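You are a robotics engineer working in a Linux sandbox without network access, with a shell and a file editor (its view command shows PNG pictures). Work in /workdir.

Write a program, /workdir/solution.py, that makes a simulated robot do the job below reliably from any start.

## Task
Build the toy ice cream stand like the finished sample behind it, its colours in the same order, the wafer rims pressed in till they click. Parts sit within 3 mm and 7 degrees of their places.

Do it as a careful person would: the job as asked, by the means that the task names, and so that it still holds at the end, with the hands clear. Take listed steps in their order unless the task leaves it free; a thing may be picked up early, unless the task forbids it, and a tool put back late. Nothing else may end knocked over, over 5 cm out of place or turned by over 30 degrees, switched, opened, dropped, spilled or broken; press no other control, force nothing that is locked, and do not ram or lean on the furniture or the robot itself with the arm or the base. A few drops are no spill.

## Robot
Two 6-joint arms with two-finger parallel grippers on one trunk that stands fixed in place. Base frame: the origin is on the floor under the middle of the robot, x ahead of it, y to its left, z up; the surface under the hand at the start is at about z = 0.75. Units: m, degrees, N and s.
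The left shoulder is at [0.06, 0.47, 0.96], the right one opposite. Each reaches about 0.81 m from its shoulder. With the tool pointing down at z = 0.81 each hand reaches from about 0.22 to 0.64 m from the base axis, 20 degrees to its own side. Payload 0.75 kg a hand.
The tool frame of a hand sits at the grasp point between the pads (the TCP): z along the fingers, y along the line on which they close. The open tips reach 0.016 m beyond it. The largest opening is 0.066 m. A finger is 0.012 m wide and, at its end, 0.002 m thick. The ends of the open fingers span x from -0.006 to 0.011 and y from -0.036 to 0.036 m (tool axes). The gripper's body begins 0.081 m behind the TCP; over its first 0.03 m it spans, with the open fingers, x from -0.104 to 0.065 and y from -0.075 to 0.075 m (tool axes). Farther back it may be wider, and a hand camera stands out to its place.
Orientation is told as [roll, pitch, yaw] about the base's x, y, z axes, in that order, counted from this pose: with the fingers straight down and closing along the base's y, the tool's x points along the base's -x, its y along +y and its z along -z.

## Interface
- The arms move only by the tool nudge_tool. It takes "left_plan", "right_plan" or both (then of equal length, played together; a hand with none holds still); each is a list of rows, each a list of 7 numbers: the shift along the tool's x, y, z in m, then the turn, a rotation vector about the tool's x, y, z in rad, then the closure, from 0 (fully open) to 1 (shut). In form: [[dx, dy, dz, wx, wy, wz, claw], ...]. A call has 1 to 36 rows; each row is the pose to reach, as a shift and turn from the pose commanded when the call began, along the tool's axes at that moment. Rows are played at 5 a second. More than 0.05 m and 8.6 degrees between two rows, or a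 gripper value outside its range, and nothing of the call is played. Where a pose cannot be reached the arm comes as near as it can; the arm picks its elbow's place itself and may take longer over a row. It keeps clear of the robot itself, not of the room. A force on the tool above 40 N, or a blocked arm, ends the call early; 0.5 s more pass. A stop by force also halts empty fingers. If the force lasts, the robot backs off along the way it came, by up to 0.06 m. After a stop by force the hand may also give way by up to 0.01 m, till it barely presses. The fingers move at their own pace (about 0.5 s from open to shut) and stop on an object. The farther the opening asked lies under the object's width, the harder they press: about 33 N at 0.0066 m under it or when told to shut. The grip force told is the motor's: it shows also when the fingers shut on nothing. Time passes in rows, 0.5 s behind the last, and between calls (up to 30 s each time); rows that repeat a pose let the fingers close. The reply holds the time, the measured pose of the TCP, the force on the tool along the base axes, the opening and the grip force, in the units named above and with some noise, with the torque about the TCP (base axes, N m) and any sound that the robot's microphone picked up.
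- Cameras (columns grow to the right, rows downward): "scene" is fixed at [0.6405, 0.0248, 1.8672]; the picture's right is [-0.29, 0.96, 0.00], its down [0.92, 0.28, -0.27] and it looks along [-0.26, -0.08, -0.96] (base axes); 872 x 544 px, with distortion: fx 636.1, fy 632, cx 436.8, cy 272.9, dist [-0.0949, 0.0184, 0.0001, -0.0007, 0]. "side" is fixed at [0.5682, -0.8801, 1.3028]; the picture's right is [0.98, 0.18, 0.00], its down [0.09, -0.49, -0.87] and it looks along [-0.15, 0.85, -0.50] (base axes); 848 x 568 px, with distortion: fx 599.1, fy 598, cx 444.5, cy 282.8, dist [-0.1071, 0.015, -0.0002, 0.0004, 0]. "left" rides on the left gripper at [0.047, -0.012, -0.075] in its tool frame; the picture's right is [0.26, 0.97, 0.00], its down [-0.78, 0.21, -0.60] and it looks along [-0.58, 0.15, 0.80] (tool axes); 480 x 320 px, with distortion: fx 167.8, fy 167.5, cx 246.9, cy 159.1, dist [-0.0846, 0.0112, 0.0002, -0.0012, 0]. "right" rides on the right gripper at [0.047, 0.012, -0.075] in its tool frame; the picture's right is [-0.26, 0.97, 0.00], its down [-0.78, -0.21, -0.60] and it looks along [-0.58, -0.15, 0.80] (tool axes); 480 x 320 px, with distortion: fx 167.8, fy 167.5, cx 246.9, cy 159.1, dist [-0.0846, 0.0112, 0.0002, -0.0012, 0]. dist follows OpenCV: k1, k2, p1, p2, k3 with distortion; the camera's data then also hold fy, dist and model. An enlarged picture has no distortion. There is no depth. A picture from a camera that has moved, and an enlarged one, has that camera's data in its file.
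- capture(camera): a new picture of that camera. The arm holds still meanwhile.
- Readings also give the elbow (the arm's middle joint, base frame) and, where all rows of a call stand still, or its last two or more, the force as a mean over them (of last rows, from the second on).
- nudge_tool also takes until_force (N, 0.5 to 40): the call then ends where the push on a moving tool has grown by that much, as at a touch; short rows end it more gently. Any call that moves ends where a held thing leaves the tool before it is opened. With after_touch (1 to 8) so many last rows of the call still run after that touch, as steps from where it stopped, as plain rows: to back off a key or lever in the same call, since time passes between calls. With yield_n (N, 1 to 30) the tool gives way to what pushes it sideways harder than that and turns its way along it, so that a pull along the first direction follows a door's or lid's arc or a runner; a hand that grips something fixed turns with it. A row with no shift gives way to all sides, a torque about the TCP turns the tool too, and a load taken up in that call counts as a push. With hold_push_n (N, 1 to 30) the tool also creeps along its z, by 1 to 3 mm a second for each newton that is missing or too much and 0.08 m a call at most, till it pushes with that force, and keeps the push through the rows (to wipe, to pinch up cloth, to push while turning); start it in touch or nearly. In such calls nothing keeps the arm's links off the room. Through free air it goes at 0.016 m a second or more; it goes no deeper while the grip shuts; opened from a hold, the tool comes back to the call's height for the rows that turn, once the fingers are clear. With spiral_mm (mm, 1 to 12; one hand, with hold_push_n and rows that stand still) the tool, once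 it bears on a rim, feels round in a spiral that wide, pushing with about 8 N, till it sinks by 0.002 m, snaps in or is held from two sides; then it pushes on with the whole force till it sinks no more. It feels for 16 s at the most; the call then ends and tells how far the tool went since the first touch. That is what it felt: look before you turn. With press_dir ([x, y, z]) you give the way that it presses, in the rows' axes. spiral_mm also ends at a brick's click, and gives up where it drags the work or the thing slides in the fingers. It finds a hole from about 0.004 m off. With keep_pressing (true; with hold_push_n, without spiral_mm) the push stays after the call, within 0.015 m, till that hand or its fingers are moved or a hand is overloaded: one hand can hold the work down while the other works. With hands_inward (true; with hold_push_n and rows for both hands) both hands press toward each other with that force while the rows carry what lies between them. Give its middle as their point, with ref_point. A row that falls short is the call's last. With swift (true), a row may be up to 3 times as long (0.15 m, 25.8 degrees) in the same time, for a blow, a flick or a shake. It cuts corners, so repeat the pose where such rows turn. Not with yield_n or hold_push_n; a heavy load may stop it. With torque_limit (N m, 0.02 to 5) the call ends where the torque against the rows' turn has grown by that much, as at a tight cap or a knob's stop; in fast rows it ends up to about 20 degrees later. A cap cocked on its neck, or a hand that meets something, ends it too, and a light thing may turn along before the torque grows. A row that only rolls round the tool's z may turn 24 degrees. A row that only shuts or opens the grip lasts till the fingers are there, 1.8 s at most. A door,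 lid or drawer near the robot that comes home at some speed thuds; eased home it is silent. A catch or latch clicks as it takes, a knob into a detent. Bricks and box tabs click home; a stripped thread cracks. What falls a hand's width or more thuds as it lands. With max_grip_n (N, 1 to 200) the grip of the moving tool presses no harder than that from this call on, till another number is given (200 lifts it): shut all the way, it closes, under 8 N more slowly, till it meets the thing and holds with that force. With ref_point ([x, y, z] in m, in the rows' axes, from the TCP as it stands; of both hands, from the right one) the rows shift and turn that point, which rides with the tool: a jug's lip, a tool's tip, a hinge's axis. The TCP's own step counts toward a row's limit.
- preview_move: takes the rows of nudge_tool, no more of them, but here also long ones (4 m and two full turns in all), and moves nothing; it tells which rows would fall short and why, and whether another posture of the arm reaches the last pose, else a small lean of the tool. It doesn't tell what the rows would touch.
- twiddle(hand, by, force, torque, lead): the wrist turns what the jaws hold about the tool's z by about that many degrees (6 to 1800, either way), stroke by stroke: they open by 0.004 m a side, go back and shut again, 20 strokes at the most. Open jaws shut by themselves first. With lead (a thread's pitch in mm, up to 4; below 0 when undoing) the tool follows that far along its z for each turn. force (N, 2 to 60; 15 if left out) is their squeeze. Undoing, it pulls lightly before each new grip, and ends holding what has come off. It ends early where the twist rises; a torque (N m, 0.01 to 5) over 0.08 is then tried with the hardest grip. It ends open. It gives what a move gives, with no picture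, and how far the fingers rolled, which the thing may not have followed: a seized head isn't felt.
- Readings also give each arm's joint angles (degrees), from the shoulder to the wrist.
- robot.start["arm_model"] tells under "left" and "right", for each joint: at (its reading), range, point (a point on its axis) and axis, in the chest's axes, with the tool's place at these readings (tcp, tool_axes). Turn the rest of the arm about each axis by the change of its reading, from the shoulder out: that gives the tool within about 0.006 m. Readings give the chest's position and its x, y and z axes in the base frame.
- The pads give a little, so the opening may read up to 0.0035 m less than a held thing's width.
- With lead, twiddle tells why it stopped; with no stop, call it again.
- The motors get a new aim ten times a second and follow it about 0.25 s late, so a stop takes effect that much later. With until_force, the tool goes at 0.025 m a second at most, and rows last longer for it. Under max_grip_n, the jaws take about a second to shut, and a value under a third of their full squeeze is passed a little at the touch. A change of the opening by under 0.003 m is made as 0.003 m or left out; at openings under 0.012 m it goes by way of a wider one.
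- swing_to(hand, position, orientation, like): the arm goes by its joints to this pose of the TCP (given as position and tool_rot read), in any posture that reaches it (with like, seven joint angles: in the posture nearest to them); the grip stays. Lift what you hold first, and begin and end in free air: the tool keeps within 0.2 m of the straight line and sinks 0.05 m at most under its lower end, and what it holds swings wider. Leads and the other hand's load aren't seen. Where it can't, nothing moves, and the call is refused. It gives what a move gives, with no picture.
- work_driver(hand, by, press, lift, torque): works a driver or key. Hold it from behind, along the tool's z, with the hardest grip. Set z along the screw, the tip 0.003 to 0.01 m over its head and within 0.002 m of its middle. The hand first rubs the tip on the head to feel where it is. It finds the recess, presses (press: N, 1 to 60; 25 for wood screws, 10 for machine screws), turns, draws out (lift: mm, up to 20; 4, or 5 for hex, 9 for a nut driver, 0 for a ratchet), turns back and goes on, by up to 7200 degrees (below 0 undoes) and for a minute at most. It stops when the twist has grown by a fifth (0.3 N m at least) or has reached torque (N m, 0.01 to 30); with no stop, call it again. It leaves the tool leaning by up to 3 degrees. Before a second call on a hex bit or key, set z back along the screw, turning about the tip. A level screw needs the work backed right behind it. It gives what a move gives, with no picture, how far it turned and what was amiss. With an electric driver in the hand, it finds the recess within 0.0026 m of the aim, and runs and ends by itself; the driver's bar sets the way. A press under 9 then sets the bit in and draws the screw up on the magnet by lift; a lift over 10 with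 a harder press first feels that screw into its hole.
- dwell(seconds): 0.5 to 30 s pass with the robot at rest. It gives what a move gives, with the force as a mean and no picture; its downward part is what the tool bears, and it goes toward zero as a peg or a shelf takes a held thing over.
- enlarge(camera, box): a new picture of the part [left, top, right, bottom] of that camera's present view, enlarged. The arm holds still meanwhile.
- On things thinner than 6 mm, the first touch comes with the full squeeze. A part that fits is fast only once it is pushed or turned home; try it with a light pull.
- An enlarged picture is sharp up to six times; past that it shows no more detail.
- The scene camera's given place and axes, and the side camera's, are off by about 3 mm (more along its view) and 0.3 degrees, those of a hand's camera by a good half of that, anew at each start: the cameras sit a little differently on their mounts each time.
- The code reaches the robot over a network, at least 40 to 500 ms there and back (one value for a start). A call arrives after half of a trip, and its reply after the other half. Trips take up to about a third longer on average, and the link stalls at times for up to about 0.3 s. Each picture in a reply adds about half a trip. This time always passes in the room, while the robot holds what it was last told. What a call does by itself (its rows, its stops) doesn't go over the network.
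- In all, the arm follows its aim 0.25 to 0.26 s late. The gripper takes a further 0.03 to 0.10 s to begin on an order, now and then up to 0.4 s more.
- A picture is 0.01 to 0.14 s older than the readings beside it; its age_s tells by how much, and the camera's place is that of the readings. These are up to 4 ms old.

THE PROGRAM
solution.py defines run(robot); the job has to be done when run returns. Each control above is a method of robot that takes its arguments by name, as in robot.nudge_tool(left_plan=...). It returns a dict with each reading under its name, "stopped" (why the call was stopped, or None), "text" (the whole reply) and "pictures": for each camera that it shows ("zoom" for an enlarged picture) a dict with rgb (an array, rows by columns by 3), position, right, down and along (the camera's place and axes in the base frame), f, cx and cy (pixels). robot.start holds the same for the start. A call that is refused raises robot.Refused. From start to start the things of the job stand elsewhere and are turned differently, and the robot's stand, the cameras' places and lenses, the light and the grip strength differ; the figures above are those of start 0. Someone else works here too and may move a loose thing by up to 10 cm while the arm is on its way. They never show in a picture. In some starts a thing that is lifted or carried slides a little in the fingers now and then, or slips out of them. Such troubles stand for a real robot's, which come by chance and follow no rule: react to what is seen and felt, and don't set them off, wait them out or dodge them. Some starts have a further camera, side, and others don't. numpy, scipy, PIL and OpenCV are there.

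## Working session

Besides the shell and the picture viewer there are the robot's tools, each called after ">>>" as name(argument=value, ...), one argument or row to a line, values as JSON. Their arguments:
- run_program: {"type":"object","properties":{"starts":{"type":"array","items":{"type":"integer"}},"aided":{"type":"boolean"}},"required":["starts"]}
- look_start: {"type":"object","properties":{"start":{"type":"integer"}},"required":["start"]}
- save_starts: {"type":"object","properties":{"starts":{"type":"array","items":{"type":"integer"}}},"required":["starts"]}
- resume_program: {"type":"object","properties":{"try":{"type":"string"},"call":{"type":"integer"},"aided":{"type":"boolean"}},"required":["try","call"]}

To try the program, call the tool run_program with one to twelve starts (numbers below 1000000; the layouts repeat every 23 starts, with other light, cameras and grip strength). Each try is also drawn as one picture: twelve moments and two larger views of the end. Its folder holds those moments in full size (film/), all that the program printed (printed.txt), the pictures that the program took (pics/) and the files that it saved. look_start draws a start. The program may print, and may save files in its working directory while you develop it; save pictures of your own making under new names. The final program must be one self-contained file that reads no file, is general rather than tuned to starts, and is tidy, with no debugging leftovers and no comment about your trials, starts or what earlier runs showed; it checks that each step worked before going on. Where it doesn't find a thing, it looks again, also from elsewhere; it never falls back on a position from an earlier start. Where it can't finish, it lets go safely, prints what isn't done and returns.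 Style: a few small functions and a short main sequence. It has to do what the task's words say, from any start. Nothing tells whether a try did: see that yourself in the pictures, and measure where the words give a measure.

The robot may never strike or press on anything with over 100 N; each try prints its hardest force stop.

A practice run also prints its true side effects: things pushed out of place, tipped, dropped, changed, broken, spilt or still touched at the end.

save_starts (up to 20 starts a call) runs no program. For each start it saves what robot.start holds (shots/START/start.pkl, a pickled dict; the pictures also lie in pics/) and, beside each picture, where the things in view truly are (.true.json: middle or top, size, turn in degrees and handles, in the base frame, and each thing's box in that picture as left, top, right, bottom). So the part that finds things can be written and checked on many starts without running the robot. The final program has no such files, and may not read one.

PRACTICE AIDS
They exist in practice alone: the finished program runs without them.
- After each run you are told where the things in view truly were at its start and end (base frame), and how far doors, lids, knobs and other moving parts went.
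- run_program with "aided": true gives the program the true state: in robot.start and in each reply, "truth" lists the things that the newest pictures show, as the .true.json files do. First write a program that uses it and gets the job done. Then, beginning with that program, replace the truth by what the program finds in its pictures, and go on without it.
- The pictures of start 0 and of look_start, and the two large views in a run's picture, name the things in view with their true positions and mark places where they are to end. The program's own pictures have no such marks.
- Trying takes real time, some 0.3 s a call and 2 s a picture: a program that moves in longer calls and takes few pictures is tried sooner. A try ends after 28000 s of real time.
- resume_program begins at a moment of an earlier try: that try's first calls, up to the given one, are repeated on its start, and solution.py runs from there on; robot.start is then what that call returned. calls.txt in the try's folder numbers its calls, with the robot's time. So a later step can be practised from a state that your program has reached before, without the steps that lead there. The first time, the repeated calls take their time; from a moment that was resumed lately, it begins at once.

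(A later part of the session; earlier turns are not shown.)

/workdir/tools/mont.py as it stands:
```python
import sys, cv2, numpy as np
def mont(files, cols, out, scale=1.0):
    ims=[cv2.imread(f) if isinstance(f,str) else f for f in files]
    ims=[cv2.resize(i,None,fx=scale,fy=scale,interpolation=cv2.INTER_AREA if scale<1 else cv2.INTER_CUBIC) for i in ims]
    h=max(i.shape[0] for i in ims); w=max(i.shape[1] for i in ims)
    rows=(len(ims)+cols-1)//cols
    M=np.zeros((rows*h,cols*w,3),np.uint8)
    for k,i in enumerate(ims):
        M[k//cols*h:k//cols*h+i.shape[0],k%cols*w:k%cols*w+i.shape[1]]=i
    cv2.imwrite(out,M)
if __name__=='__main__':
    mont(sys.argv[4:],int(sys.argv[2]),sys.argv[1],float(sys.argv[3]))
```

View /workdir/v/a.png

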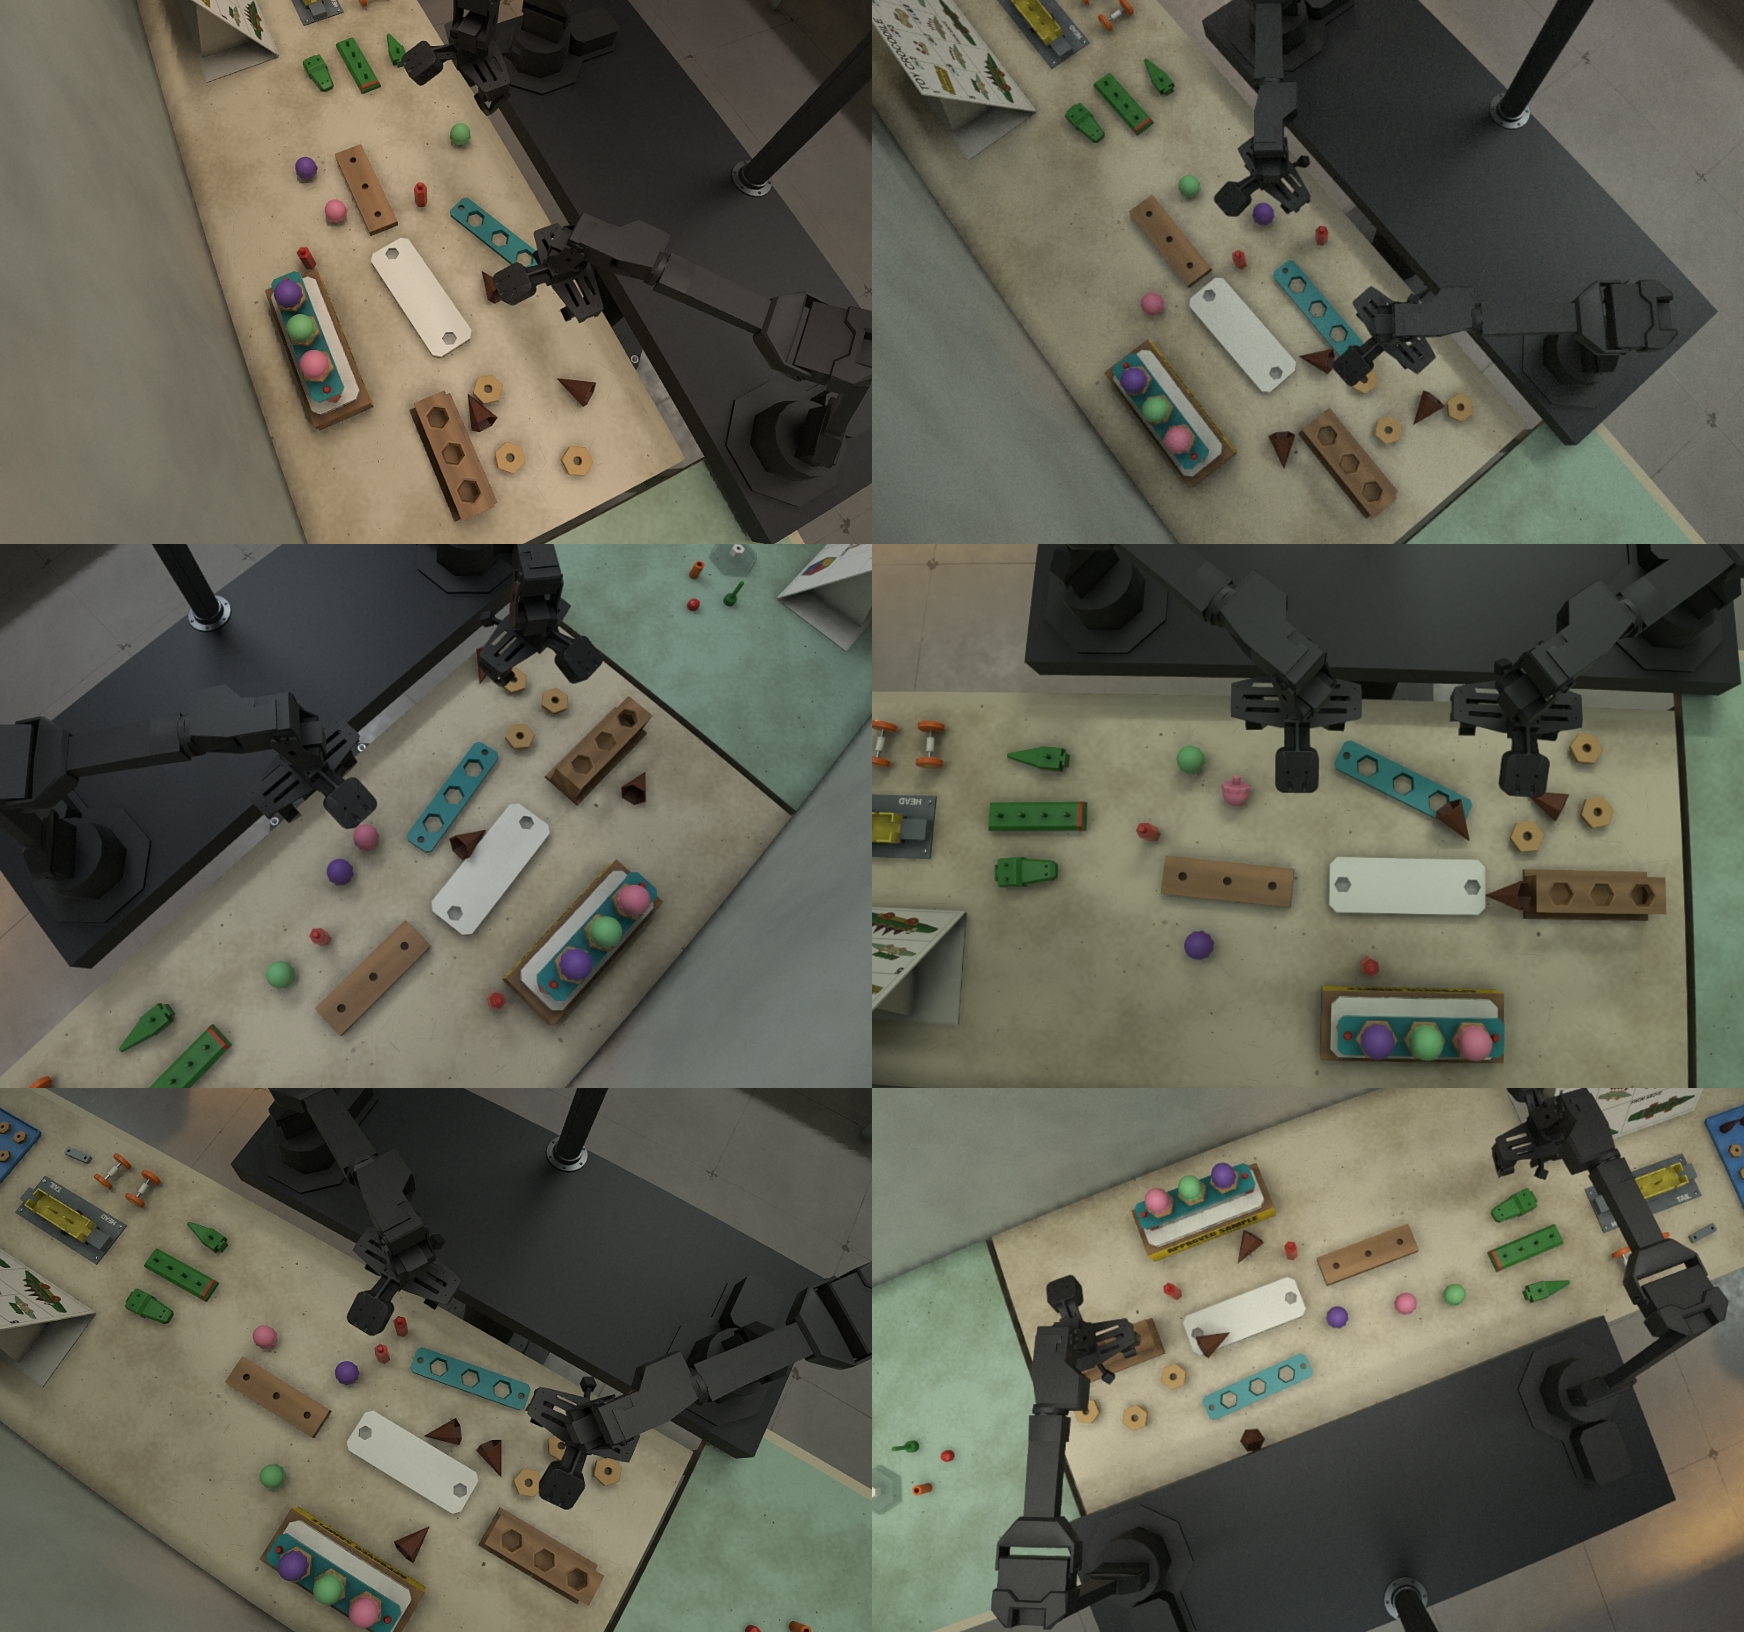

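View /workdir/v/b.png

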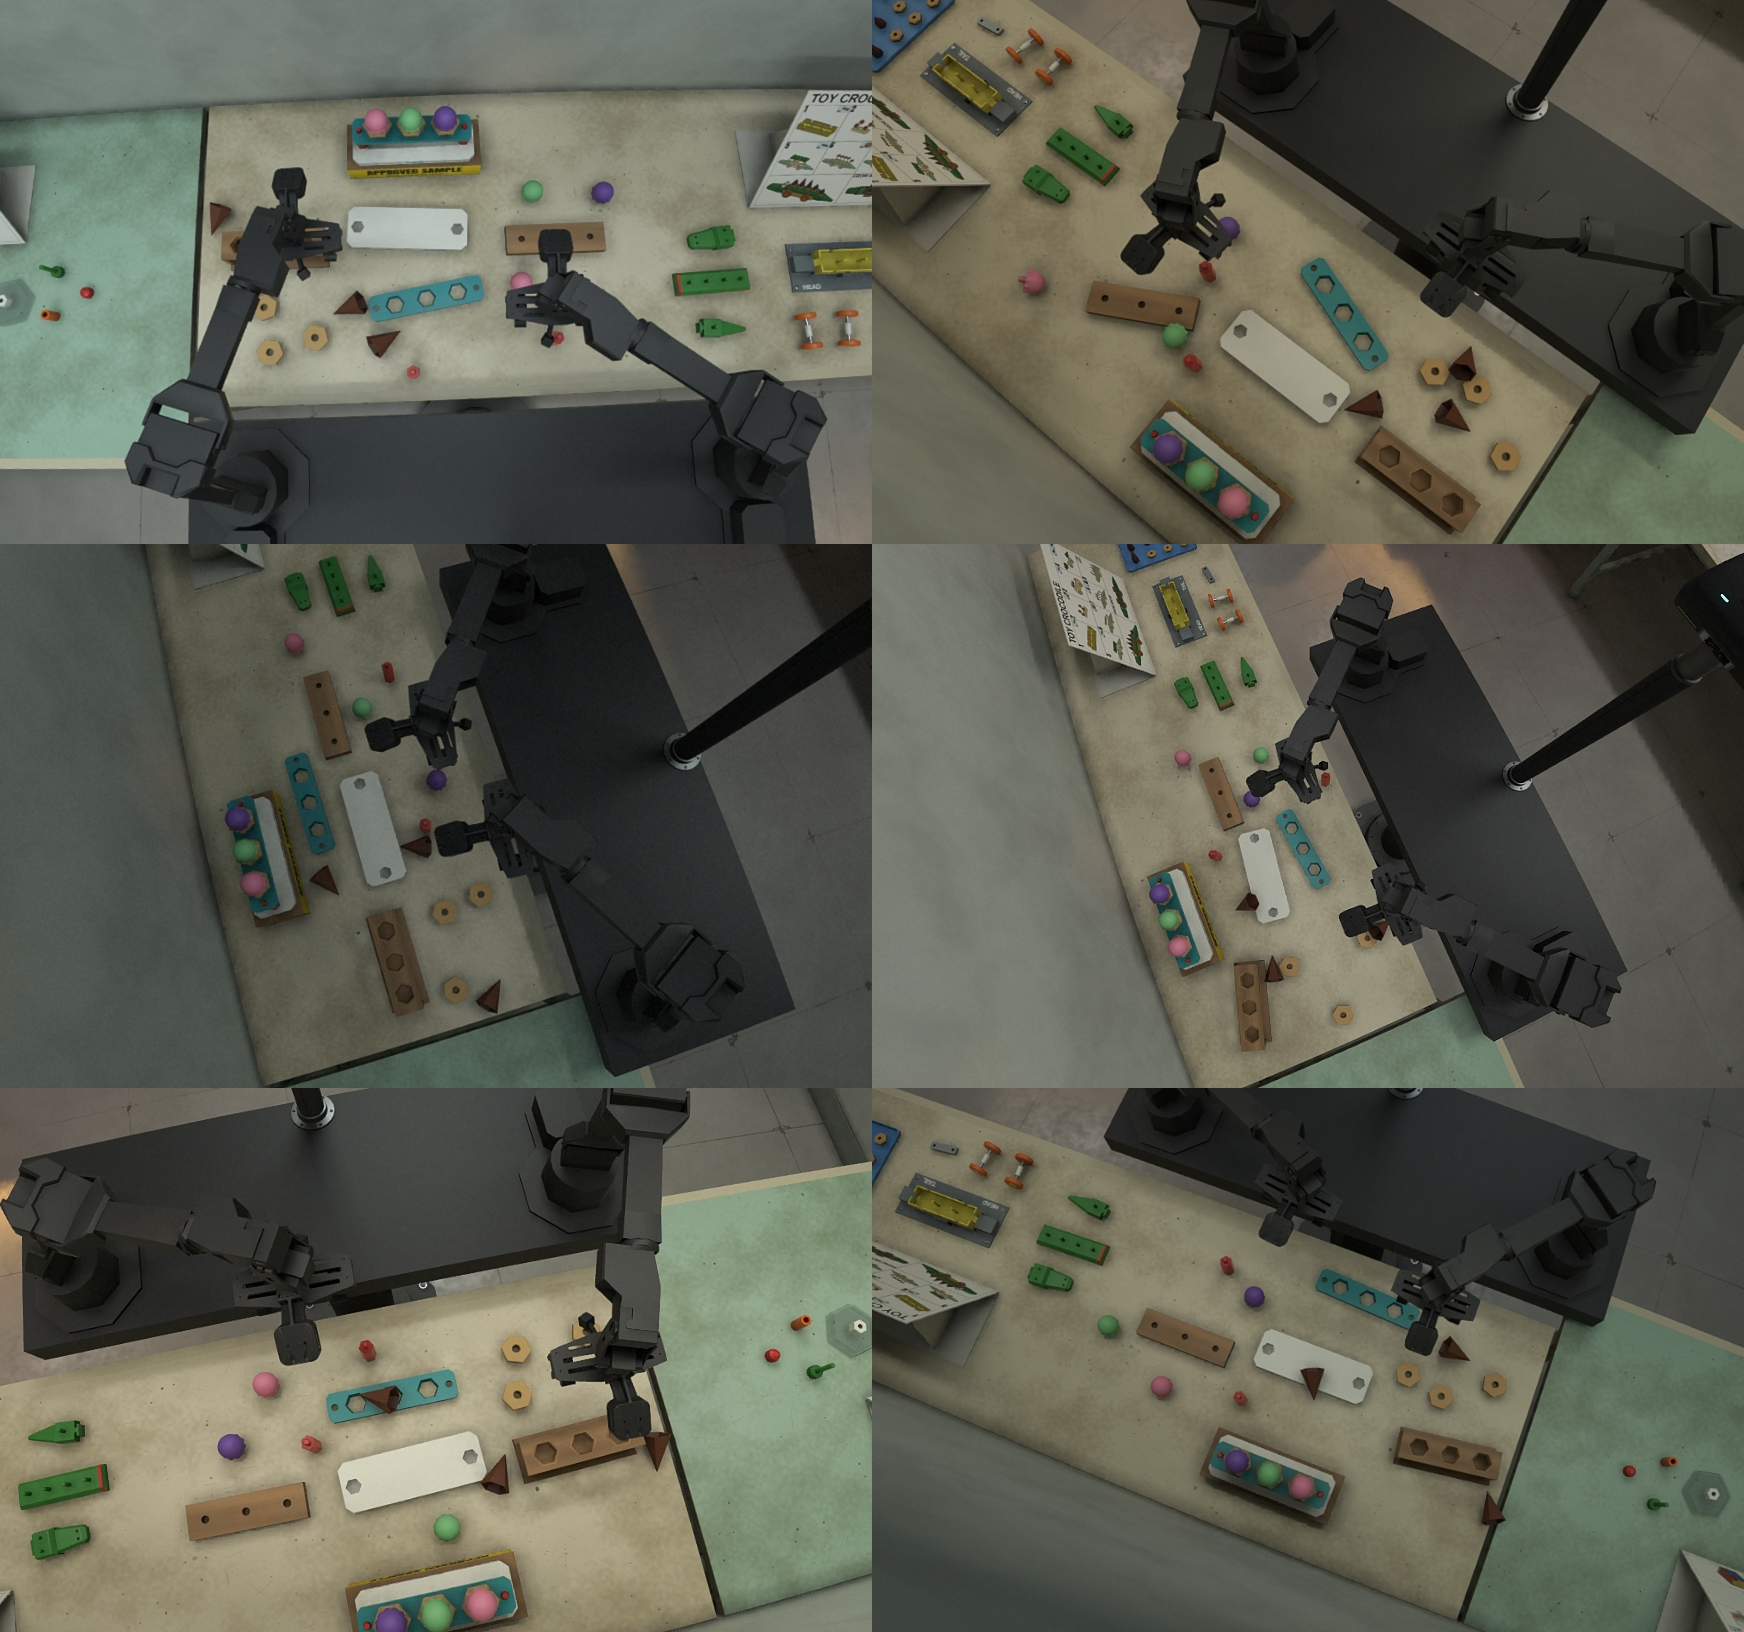

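View /workdir/v/c.png

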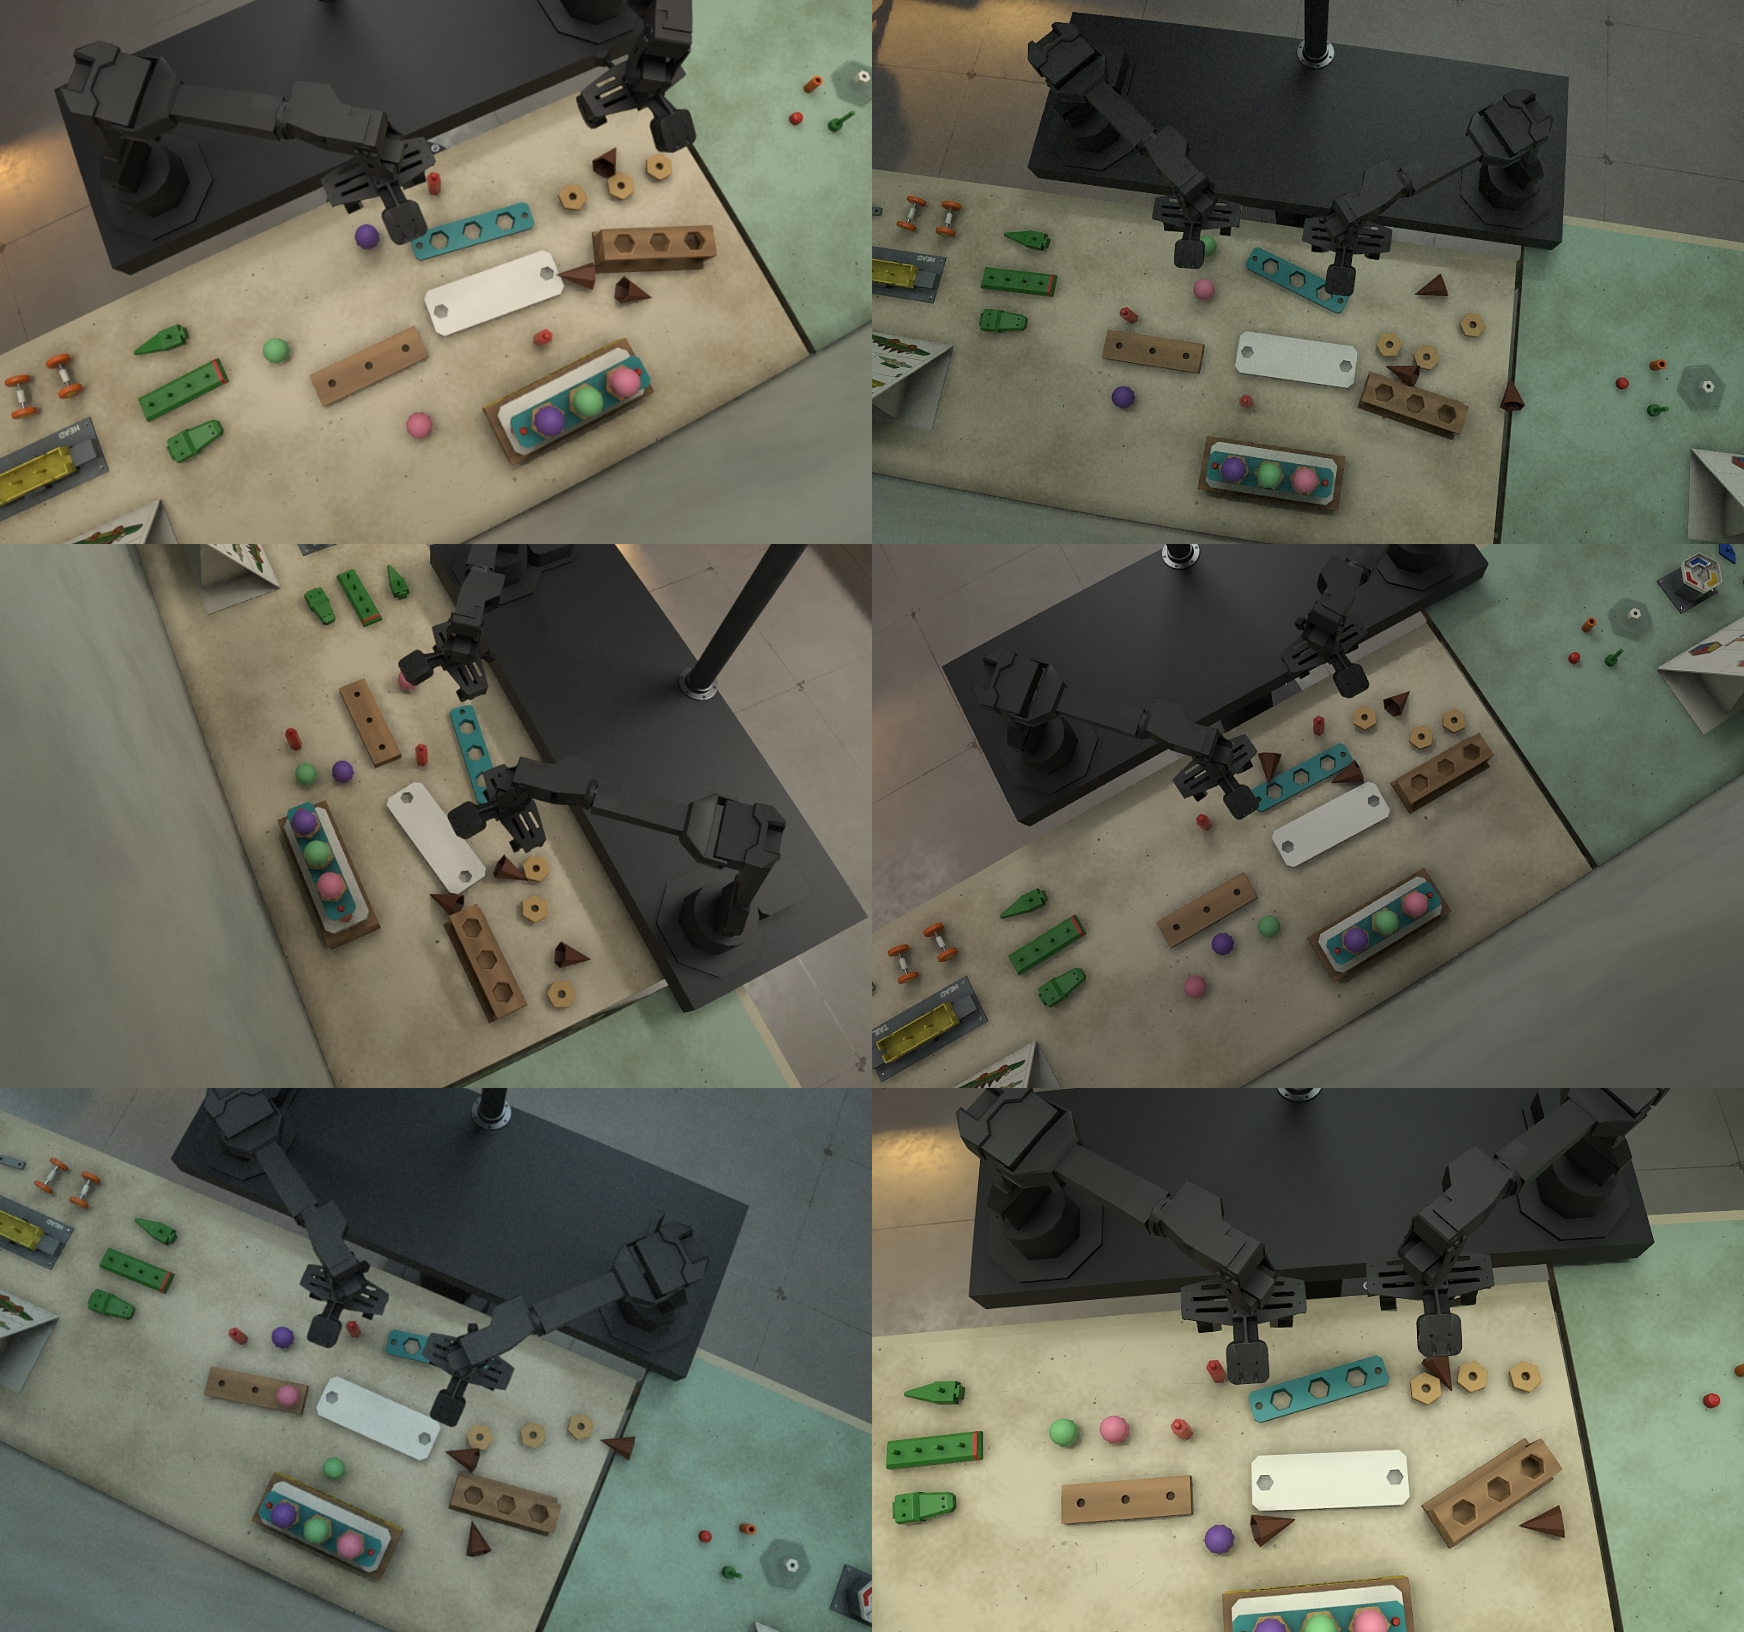

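```bash
cd /workdir; for i in $(seq 20 39); do ls shots/$i/pics | grep -c png; done | tr '\n' ' '; cat > solution.py <<'E'
import numpy as np, time, sys, os
def run(robot):
    print(sys.version, os.getcwd(), os.cpu_count())
    print([m for m in dir(robot) if not m.startswith('_')])
    print(robot.start.keys())
    print(robot.start.get('truth'))
    for cam,box in [('scene',[310,420,510,544]),('side',[570,190,700,380]),('scene',[530,290,710,460]),('side',[410,180,540,270]),
                    ('scene',[380,220,550,395]),('side',[335,255,555,350]),('side',[310,335,430,405]),('side',[510,455,580,525]),('side',[515,275,560,340]),('scene',[575,300,680,380]),('side',[415,195,485,255])]:
        t=time.time()
        r=robot.enlarge(camera=cam,box=box)
        p=r['pictures']
        print(cam,box,time.time()-t,{k:{a:(b if a!='rgb' else b.shape) for a,b in v.items()} for k,v in p.items()})
        print(r['text'])
    t=time.time()
    r=robot.nudge_tool(left_plan=[[0,0,0.02,0,0,0,0],[0,0,0.04,0,0,0,0]])
    print(time.time()-t,r.keys(),r['pictures'].keys()); print(r['text'])
    r=robot.dwell(seconds=1); print(r['text'])
    r=robot.capture(camera='left'); print(r['text'], r.keys())
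    r=robot.preview_move(left_plan=[[0,0,0.02,0,0,0,0],[-0.8,0,0.04,0,0,0,0]]); print(r)
E
```

```text
4 4 4 4 4 4 4 4 4 4 4 4 4 4 4 4 4 4 4 4 
```

>>> run_program(
  starts=[0],
  aided=true,
)

```text
start 0: the program ran to its end; ended at 6 s after 15 calls; force stops 0; side effects: none; picture: runs/004_start0/film.png
truly, at the start (base frame, m): stand base middle [0.456, 0.017, 0.758], turned -91.0 degrees; cone deck middle [0.304, 0.002, 0.755], turned -100.0 degrees; stand pillar middle [0.29, -0.254, 0.79], turned -143.0 degrees; stand pillar middle [0.566, -0.04, 0.79], turned 23.0 degrees; wafer cone middle [0.455, 0.173, 0.762], turned -136.0 degrees; ice cream scoop middle [0.624, -0.232, 0.776], turned 83.0 degrees; wafer cone middle [0.317, 0.335, 0.762], turned -141.0 degrees; ice cream scoop middle [0.385, -0.234, 0.776], turned 8.0 degrees; wafer cone middle [0.417, 0.389, 0.762], turned -21.0 degrees; ice cream scoop middle [0.598, -0.411, 0.776], turned -85.0 degrees; wafer rim middle [0.376, 0.404, 0.758], turned -98.0 degrees; wafer rim middle [0.381, 0.318, 0.758], turned -85.0 degrees; wafer rim middle [0.348, 0.232, 0.758], turned -69.0 degrees; wooden cone stand middle [0.491, 0.316, 0.783], turned -91.0 degrees; peg board middle [0.487, -0.3, 0.759], turned -90.0 degrees
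truly, at the end (base frame, m): stand base middle [0.456, 0.017, 0.758], turned -91.0 degrees; cone deck middle [0.304, 0.002, 0.755], turned -100.0 degrees; stand pillar middle [0.29, -0.254, 0.79], turned -143.0 degrees; stand pillar middle [0.566, -0.04, 0.79], turned 23.0 degrees; wafer cone middle [0.455, 0.173, 0.762], turned -136.0 degrees; ice cream scoop middle [0.624, -0.232, 0.776], turned 83.0 degrees; wafer cone middle [0.317, 0.335, 0.762], turned -141.0 degrees; ice cream scoop middle [0.385, -0.234, 0.776], turned 8.0 degrees; wafer cone middle [0.417, 0.389, 0.762], turned -21.0 degrees; ice cream scoop middle [0.598, -0.411, 0.776], turned -85.0 degrees; wafer rim middle [0.376, 0.404, 0.758], turned -98.0 degrees; wafer rim middle [0.381, 0.318, 0.758], turned -85.0 degrees; wafer rim middle [0.348, 0.232, 0.758], turned -69.0 degrees; wooden cone stand middle [0.491, 0.316, 0.783], turned -91.0 degrees; peg board middle [0.487, -0.3, 0.759], turned -90.0 degrees
opped': None, 'text': 'left hand would fall short: row 2 (row 2: the arm is stretched; short by 0.592 m and 0.0 degrees; no clear posture reaches the last pose from here)', 'left hand would fall short': 'row 2 (row 2: the arm is stretched; short by 0.592 m and 0.0 degrees; no clear posture reaches the last pose from here)', 'truth': [{'name': 'stand base', 'centre': [0.456, 0.017, 0.758], 'size': [0.26, 0.092, 0.016], 'yaw': -91.0, 'tilt': 0, 'foot_top_z': [0.75, 0.766]}, {'name': 'cone deck', 'centre': [0.304, 0.002, 0.755], 'size': [0.244, 0.056, 0.01], 'yaw': -100.0, 'tilt': 0, 'foot_top_z': [0.75, 0.76]}, {'name': 'stand pillar', 'centre': [0.29, -0.254, 0.79], 'size': [0.028, 0.024, 0.08], 'yaw': -143.0, 'tilt': 0, 'foot_top_z': [0.75, 0.83]}, {'name': 'stand pillar', 'centre': [0.566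, -0.04, 0.79], 'size': [0.028, 0.024, 0.08], 'yaw': 23.0, 'tilt': 0, 'foot_top_z': [0.75, 0.83]}, {'name': 'wafer cone', 'centre': [0.455, 0.173, 0.762], 'size': [0.055, 0.048, 0.07], 'yaw': -136.0, 'tilt': 72, 'foot_top_z': [0.717, 0.807]}, {'name': 'ice cream scoop', 'centre': [0.624, -0.232, 0.776], 'size': [0.047, 0.047, 0.052], 'yaw': 83.0, 'tilt': 0, 'foot_top_z': [0.75, 0.801]}, {'name': 'wafer cone', 'centre': [0.317, 0.335, 0.762], 'size': [0.055, 0.048, 0.07], 'yaw': -141.0, 'tilt': 72, 'foot_top_z': [0.717, 0.807]}, {'name': 'ice cream scoop', 'centre': [0.385, -0.234, 0.776], 'size': [0.047, 0.047, 0.052], 'yaw': 8.0, 'tilt': 0, 'foot_top_z': [0.75, 0.801]}, {'name': 'wafer cone', 'centre': [0.417, 0.389, 0.762], 'size': [0.055, 0.048, 0.07], 'yaw': -21.0, 'tilt': 72, 'foot_top_z': [0.728, 0.796]}, {'name': 'ice cream scoop', 'centre': [0.598, -0.411, 0.776], 'size': [0.047, 0.047, 0.052], 'yaw': -85.0, 'tilt': 0, 'foot_top_z': [0.75, 0.801]}, {'name': 'wafer rim', 'centre': [0.376, 0.404, 0.758], 'size': [0.059, 0.051, 0.017], 'yaw': -98.0, 'tilt': 0, 'foot_top_z': [0.75, 0.767]}, {'name': 'wafer rim', 'centre': [0.381, 0.318, 0.758], 'size': [0.059, 0.051, 0.017], 'yaw': -85.0, 'tilt': 0, 'foot_top_z': [0.75, 0.767]}, {'name': 'wafer rim', 'centre': [0.348, 0.232, 0.758], 'size': [0.059, 0.051, 0.017], 'yaw': -69.0, 'tilt': 0, 'foot_top_z': [0.75, 0.767]}, {'name': 'wooden cone stand', 'centre': [0.491, 0.316, 0.783], 'size': [0.216, 0.084, 0.066], 'yaw': -91.0, 'tilt': 0, 'foot_top_z': [0.75, 0.816]}, {'name': 'peg board', 'centre': [0.487, -0.3, 0.759], 'size': [0.216, 0.064, 0.019], 'yaw': -90.0, 'tilt': 0, 'foot_top_z': [0.75, 0.769]}], 'pictures': {}}
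```

```bash
cd /workdir; ls -R runs/004_start0 | head -80; head -c 3500 runs/004_start0/printed.txt | cut -c1-700; echo ....; tail -n 75 runs/004_start0/printed.txt | cut -c1-500; cat runs/004_start0/calls.txt
```

```text
runs/004_start0:
calls.txt
film
film.png
pics
printed.txt
solution.py

runs/004_start0/film:
00_0s.png
01_0s.png
02_0s.png
03_6s.png
04_6s.png
05_6s.png
06_6s.png
07_6s.png
08_6s.png
09_6s.png
10_6s.png
11_6s.png

runs/004_start0/pics:
000_left.json
000_left.png
000_right.json
000_right.png
000_scene.json
000_scene.png
000_side.json
000_side.png
001_zoom.json
001_zoom.png
002_zoom.json
002_zoom.png
003_zoom.json
003_zoom.png
004_zoom.json
004_zoom.png
005_zoom.json
005_zoom.png
006_zoom.json
006_zoom.png
007_zoom.json
007_zoom.png
008_zoom.json
008_zoom.png
009_zoom.json
009_zoom.png
010_zoom.json
010_zoom.png
011_zoom.json
011_zoom.png
015_left.json
015_left.png
3.13.15 (main, Aug  5 2026, 12:25:43) [GCC 15.3.0] /workdir/runs/004_start0 2
['Refused', 'start']
dict_keys(['stopped', 'text', 'clock', 'left_position', 'left_tool_rot', 'left_contact_force', 'left_wrist_torque', 'left_finger_gap', 'left_grip_force', 'left_joint angles', 'left_elbow', 'right_position', 'right_tool_rot', 'right_contact_force', 'right_wrist_torque', 'right_finger_gap', 'right_grip_force', 'right_joint angles', 'right_elbow', 'chest position', 'chest axes', 'truth', 'pictures', 'arm_model'])
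[{'name': 'stand base', 'centre': [0.456, 0.017, 0.758], 'size': [0.26, 0.092, 0.016], 'yaw': -91.0, 'tilt': 0, 'foot_top_z': [0.75, 0.766]}, {'name': 'cone deck', 'centre': [0.304, 0.002, 0.755], 'size': [0.244, 0.056, 0.01], 'yaw': -100.0, 'tilt': 0, 'foot_top_z': [0.75, 0.76]}, {'name': 'stand pillar', 'centre': [0.29, -0.254, 0.79], 'size': [0.028, 0.024, 0.08], 'yaw': -143.0, 'tilt': 0, 'foot_top_z': [0.75, 0.83]}, {'name': 'stand pillar', 'centre': [0.566, -0.04, 0.79], 'size': [0.028, 0.024, 0.08], 'yaw': 23.0, 'tilt': 0, 'foot_top_z': [0.75, 0.83]}, {'name': 'wafer cone', 'centre': [0.455, 0.173, 0.762], 'size': [0.055, 0.048, 0.07], 'yaw': -136.0, 'tilt': 72, 'foot_top_z': [0.717, 0
scene [310, 420, 510, 544] 0.7129406929016113 {'zoom': {'position': array([0.6405, 0.0248, 1.8672]), 'right': array([-0.2926,  0.9562,  0.    ]), 'down': array([ 0.9201,  0.2816, -0.2722]), 'along': array([-0.2603, -0.0797, -0.9622]), 'f': 2671.2, 'cx': 550.7, 'cy': -625.0, 'age_s': 0.035, 'rgb': (545, 872, 3)}}
4.20 times; it has an f, cx and cy of its own
side [570, 190, 700, 380] 0.6134378910064697 {'zoom': {'position': array([ 0.5682, -0.8801,  1.3028]), 'right': array([0.9843, 0.1763, 0.    ]), 'down': array([ 0.0873, -0.4878, -0.8686]), 'along': array([-0.1531,  0.855 , -0.4956]), 'f': 1759.2, 'cx': -144.9, 'cy': 279.0, 'age_s': 0.017, 'rgb': (572, 848, 3)}}
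2.94 times; it has an f, cx and cy of its own
scene [530, 290, 710, 460] 0.5713179111480713 {'zoom': {'position': array([0.6405, 0.0248, 1.8672]), 'right': array([-0.
....
3.13.15 (main, Aug  5 2026, 12:25:43) [GCC 15.3.0] /workdir/runs/004_start0 2
['Refused', 'start']
dict_keys(['stopped', 'text', 'clock', 'left_position', 'left_tool_rot', 'left_contact_force', 'left_wrist_torque', 'left_finger_gap', 'left_grip_force', 'left_joint angles', 'left_elbow', 'right_position', 'right_tool_rot', 'right_contact_force', 'right_wrist_torque', 'right_finger_gap', 'right_grip_force', 'right_joint angles', 'right_elbow', 'chest position', 'chest axes', 'truth', 'pictures', 'arm_model'])
[{'name': 'stand base', 'centre': [0.456, 0.017, 0.758], 'size': [0.26, 0.092, 0.016], 'yaw': -91.0, 'tilt': 0, 'foot_top_z': [0.75, 0.766]}, {'name': 'cone deck', 'centre': [0.304, 0.002, 0.755], 'size': [0.244, 0.056, 0.01], 'yaw': -100.0, 'tilt': 0, 'foot_top_z': [0.75, 0.76]}, {'name': 'stand pillar', 'centre': [0.29, -0.254, 0.79], 'size': [0.028, 0.024, 0.08], 'yaw': -143.0, 'tilt': 0, 'foot_top_z': [0.75, 0.83]}, {'name': 'stand pillar', 'centre': [0.566, -0.04, 0.79], 'size': [0.028, 0.0
scene [310, 420, 510, 544] 0.7129406929016113 {'zoom': {'position': array([0.6405, 0.0248, 1.8672]), 'right': array([-0.2926,  0.9562,  0.    ]), 'down': array([ 0.9201,  0.2816, -0.2722]), 'along': array([-0.2603, -0.0797, -0.9622]), 'f': 2671.2, 'cx': 550.7, 'cy': -625.0, 'age_s': 0.035, 'rgb': (545, 872, 3)}}
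4.20 times; it has an f, cx and cy of its own
side [570, 190, 700, 380] 0.6134378910064697 {'zoom': {'position': array([ 0.5682, -0.8801,  1.3028]), 'right': array([0.9843, 0.1763, 0.    ]), 'down': array([ 0.0873, -0.4878, -0.8686]), 'along': array([-0.1531,  0.855 , -0.4956]), 'f': 1759.2, 'cx': -144.9, 'cy': 279.0, 'age_s': 0.017, 'rgb': (572, 848, 3)}}
2.94 times; it has an f, cx and cy of its own
scene [530, 290, 710, 460] 0.5713179111480713 {'zoom': {'position': array([0.6405, 0.0248, 1.8672]), 'right': array([-0.2926,  0.9562,  0.    ]), 'down': array([ 0.9201,  0.2816, -0.2722]), 'along': array([-0.2603, -0.0797, -0.9622]), 'f': 1967.9, 'cx': -142.9, 'cy': -53.3, 'age_s': 0.02, 'rgb': (545, 872, 3)}}
3.09 times; it has an f, cx and cy of its own
side [410, 180, 540, 270] 0.6176071166992188 {'zoom': {'position': array([ 0.5682, -0.8801,  1.3028]), 'right': array([0.9843, 0.1763, 0.    ]), 'down': array([ 0.0873, -0.4878, -0.8686]), 'along': array([-0.1531,  0.855 , -0.4956]), 'f': 3776.7, 'cx': 230.4, 'cy': 652.7, 'age_s': 0.022, 'rgb': (572, 848, 3)}}
6.30 times; it has an f, cx and cy of its own
scene [380, 220, 550, 395] 0.596473217010498 {'zoom': {'position': array([0.6405, 0.0248, 1.8672]), 'right': array([-0.2926,  0.9562,  0.    ]), 'down': array([ 0.9201,  0.2816, -0.2722]), 'along': array([-0.2603, -0.0797, -0.9622]), 'f': 1956.4, 'cx': 348.1, 'cy': 164.3, 'age_s': 0.028, 'rgb': (545, 872, 3)}}
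3.08 times; it has an f, cx and cy of its own
side [335, 255, 555, 350] 0.6113119125366211 {'zoom': {'position': array([ 0.5682, -0.8801,  1.3028]), 'right': array([0.9843, 0.1763, 0.    ]), 'down': array([ 0.0873, -0.4878, -0.8686]), 'along': array([-0.1531,  0.855 , -0.4956]), 'f': 2297.2, 'cx': 422.1, 'cy': 209.6, 'age_s': 0.041, 'rgb': (572, 848, 3)}}
3.83 times; it has an f, cx and cy of its own
side [310, 335, 430, 405] 0.5742731094360352 {'zoom': {'position': array([ 0.5682, -0.8801,  1.3028]), 'right': array([0.9843, 0.1763, 0.    ]), 'down': array([ 0.0873, -0.4878, -0.8686]), 'along': array([-0.1531,  0.855 , -0.4956]), 'f': 4185.0, 'cx': 949.3, 'cy': -329.1, 'age_s': 0.045, 'rgb': (572, 848, 3)}}
6.99 times; it has an f, cx and cy of its own
side [510, 455, 580, 525] 0.7671060562133789 {'zoom': {'position': array([ 0.5682, -0.8801,  1.3028]), 'right': array([0.9843, 0.1763, 0.    ]), 'down': array([ 0.0873, -0.4878, -0.8686]), 'along': array([-0.1531,  0.855 , -0.4956]), 'f': 4613.9, 'cx': -365.0, 'cy': -1342.3, 'age_s': 0.026, 'rgb': (572, 848, 3)}}
7.70 times; it has an f, cx and cy of its own
side [515, 275, 560, 340] 0.6785569190979004 {'zoom': {'position': array([ 0.5682, -0.8801,  1.3028]), 'right': array([0.9843, 0.1763, 0.    ]), 'down': array([ 0.0873, -0.4878, -0.8686]), 'along': array([-0.1531,  0.855 , -0.4956]), 'f': 5232.9, 'cx': -391.3, 'cy': 68.6, 'age_s': 0.03, 'rgb': (572, 848, 3)}}
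8.73 times; it has an f, cx and cy of its own
scene [575, 300, 680, 380] 0.5872323513031006 {'zoom': {'position': array([0.6405, 0.0248, 1.8672]), 'right': array([-0.2926,  0.9562,  0.    ]), 'down': array([ 0.9201,  0.2816, -0.2722]), 'along': array([-0.2603, -0.0797, -0.9622]), 'f': 4213.6, 'cx': -844.0, 'cy': -181.4, 'age_s': 0.022, 'rgb': (545, 872, 3)}}
6.62 times; it has an f, cx and cy of its own
side [415, 195, 485, 255] 0.5915524959564209 {'zoom': {'position': array([ 0.5682, -0.8801,  1.3028]), 'right': array([0.9843, 0.1763, 0.    ]), 'down': array([ 0.0873, -0.4878, -0.8686]), 'along': array([-0.1531,  0.855 , -0.4956]), 'f': 5673.7, 'cx': 371.8, 'cy': 835.2, 'age_s': 0.045, 'rgb': (572, 848, 3)}}
9.47 times; it has an f, cx and cy of its own
0.2244858741760254 dict_keys(['stopped', 'text', 'clock', 'left_position', 'left_tool_rot', 'left_contact_force', 'left_wrist_torque', 'left_finger_gap', 'left_grip_force', 'left_joint angles', 'left_elbow', 'right_position', 'right_tool_rot', 'right_contact_force', 'right_wrist_torque', 'right_finger_gap', 'right_grip_force', 'right_joint angles', 'right_elbow', "left joints allow a turn about the tool's z of", 'chest position', 'chest axes', 'truth', 'pictures']) dict_keys([])
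clock: 4.1
left_position: [0.2692, 0.1084, 1.0243]
left_tool_rot: [1.2, 0.6, -0.3]
left_contact_force: [3.1, -5.7, 1.2]
left_wrist_torque: [0.07, 0.05, -0.04]
left_finger_gap: 0.066
left_grip_force: 0.0
left_joint angles: [60.0, 12.5, 0.0, 80.6, -0.1, 88.3, 59.7]
left_elbow: [0.121, 0.364, 1.2399]
right_position: [0.2693, -0.1047, 1.0782]
right_tool_rot: [-1.0, 0.7, 0.2]
right_contact_force: [1.7, 1.5, 1.8]
right_wrist_torque: [-0.05, 0.01, -0.02]
right_finger_gap: 0.066
right_grip_force: 0.0
right_joint angles: [60.1, 13.5, 0.0, 68.9, 0.1, 98.9, 59.9]
right_elbow: [0.124, -0.3589, 1.238]
left joints allow a turn about the tool's z of: [230.0, -110.0]
chest position: [-0.0, -0.0002, 0.9599]
chest axes: [[1.0, 0.0, 0.0], [0.0, 1.0, 0.0], [0.0, 0.0, 1.0]]
clock: 5.8
left_position: [0.2691, 0.1085, 1.0238]
left_tool_rot: [1.2, 0.6, -0.3]
left_contact_force: [2.0, -4.8, 1.1]
left_mean force: [3.14, -5.0, 1.57]
left_wrist_torque: [0.06, 0.06, -0.02]
left_finger_gap: 0.066
left_grip_force: 0.1
left_joint angles: [60.0, 12.4, 0.0, 80.8, -0.1, 88.1, 59.7]
left_elbow: [0.121, 0.364, 1.2399]
right_position: [0.2693, -0.1047, 1.0782]
right_tool_rot: [-1.0, 0.7, 0.2]
right_contact_force: [-0.1, -0.6, -0.7]
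right_mean force: [0.66, 0.89, 0.9]
right_wrist_torque: [0.02, -0.07, -0.03]
right_finger_gap: 0.066
right_grip_force: 0.0
right_joint angles: [60.1, 13.5, 0.0, 68.9, 0.1, 98.9, 59.9]
right_elbow: [0.124, -0.3589, 1.238]
chest position: [-0.0, -0.0002, 0.9599]
chest axes: [[1.0, 0.0, 0.0], [0.0, 1.0, 0.0], [0.0, 0.0, 1.0]]
taken dict_keys(['stopped', 'text', 'taken', 'truth', 'pictures'])
{'stopped': None, 'text': 'left hand would fall short: row 2 (row 2: the arm is stretched; short by 0.592 m and 0.0 degrees; no clear posture reaches the last pose from here)', 'left hand would fall short': 'row 2 (row 2: the arm is stretched; short by 0.592 m and 0.0 degrees; no clear posture reaches the last pose from here)', 'truth': [{'name': 'stand base', 'centre': [0.456, 0.017, 0.758], 'size': [0.26, 0.092, 0.016], 'yaw': -91.0, 'tilt': 0, 'foot_top_z': [0.75, 0.766]}, {'name': 'cone deck
1 0.1 s enlarge
2 0.4 s enlarge
3 0.7 s enlarge
4 0.9 s enlarge
5 1.2 s enlarge
6 1.5 s enlarge
7 1.8 s enlarge
8 2.0 s enlarge
9 2.3 s enlarge
10 2.6 s enlarge
11 2.9 s enlarge
12 4.1 s nudge_tool
13 5.8 s dwell
14 6.0 s capture
15 6.2 s preview_move
```

```bash
cd /workdir; python3 tools/mont.py v/a.png 2 1 runs/004_start0/pics/00{1,2,3,4}_zoom.png; python3 tools/mont.py v/b.png 2 1 runs/004_start0/pics/00{5,6,7,8,9}_zoom.png runs/004_start0/pics/011_zoom.png
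```

```text
(no output)
```

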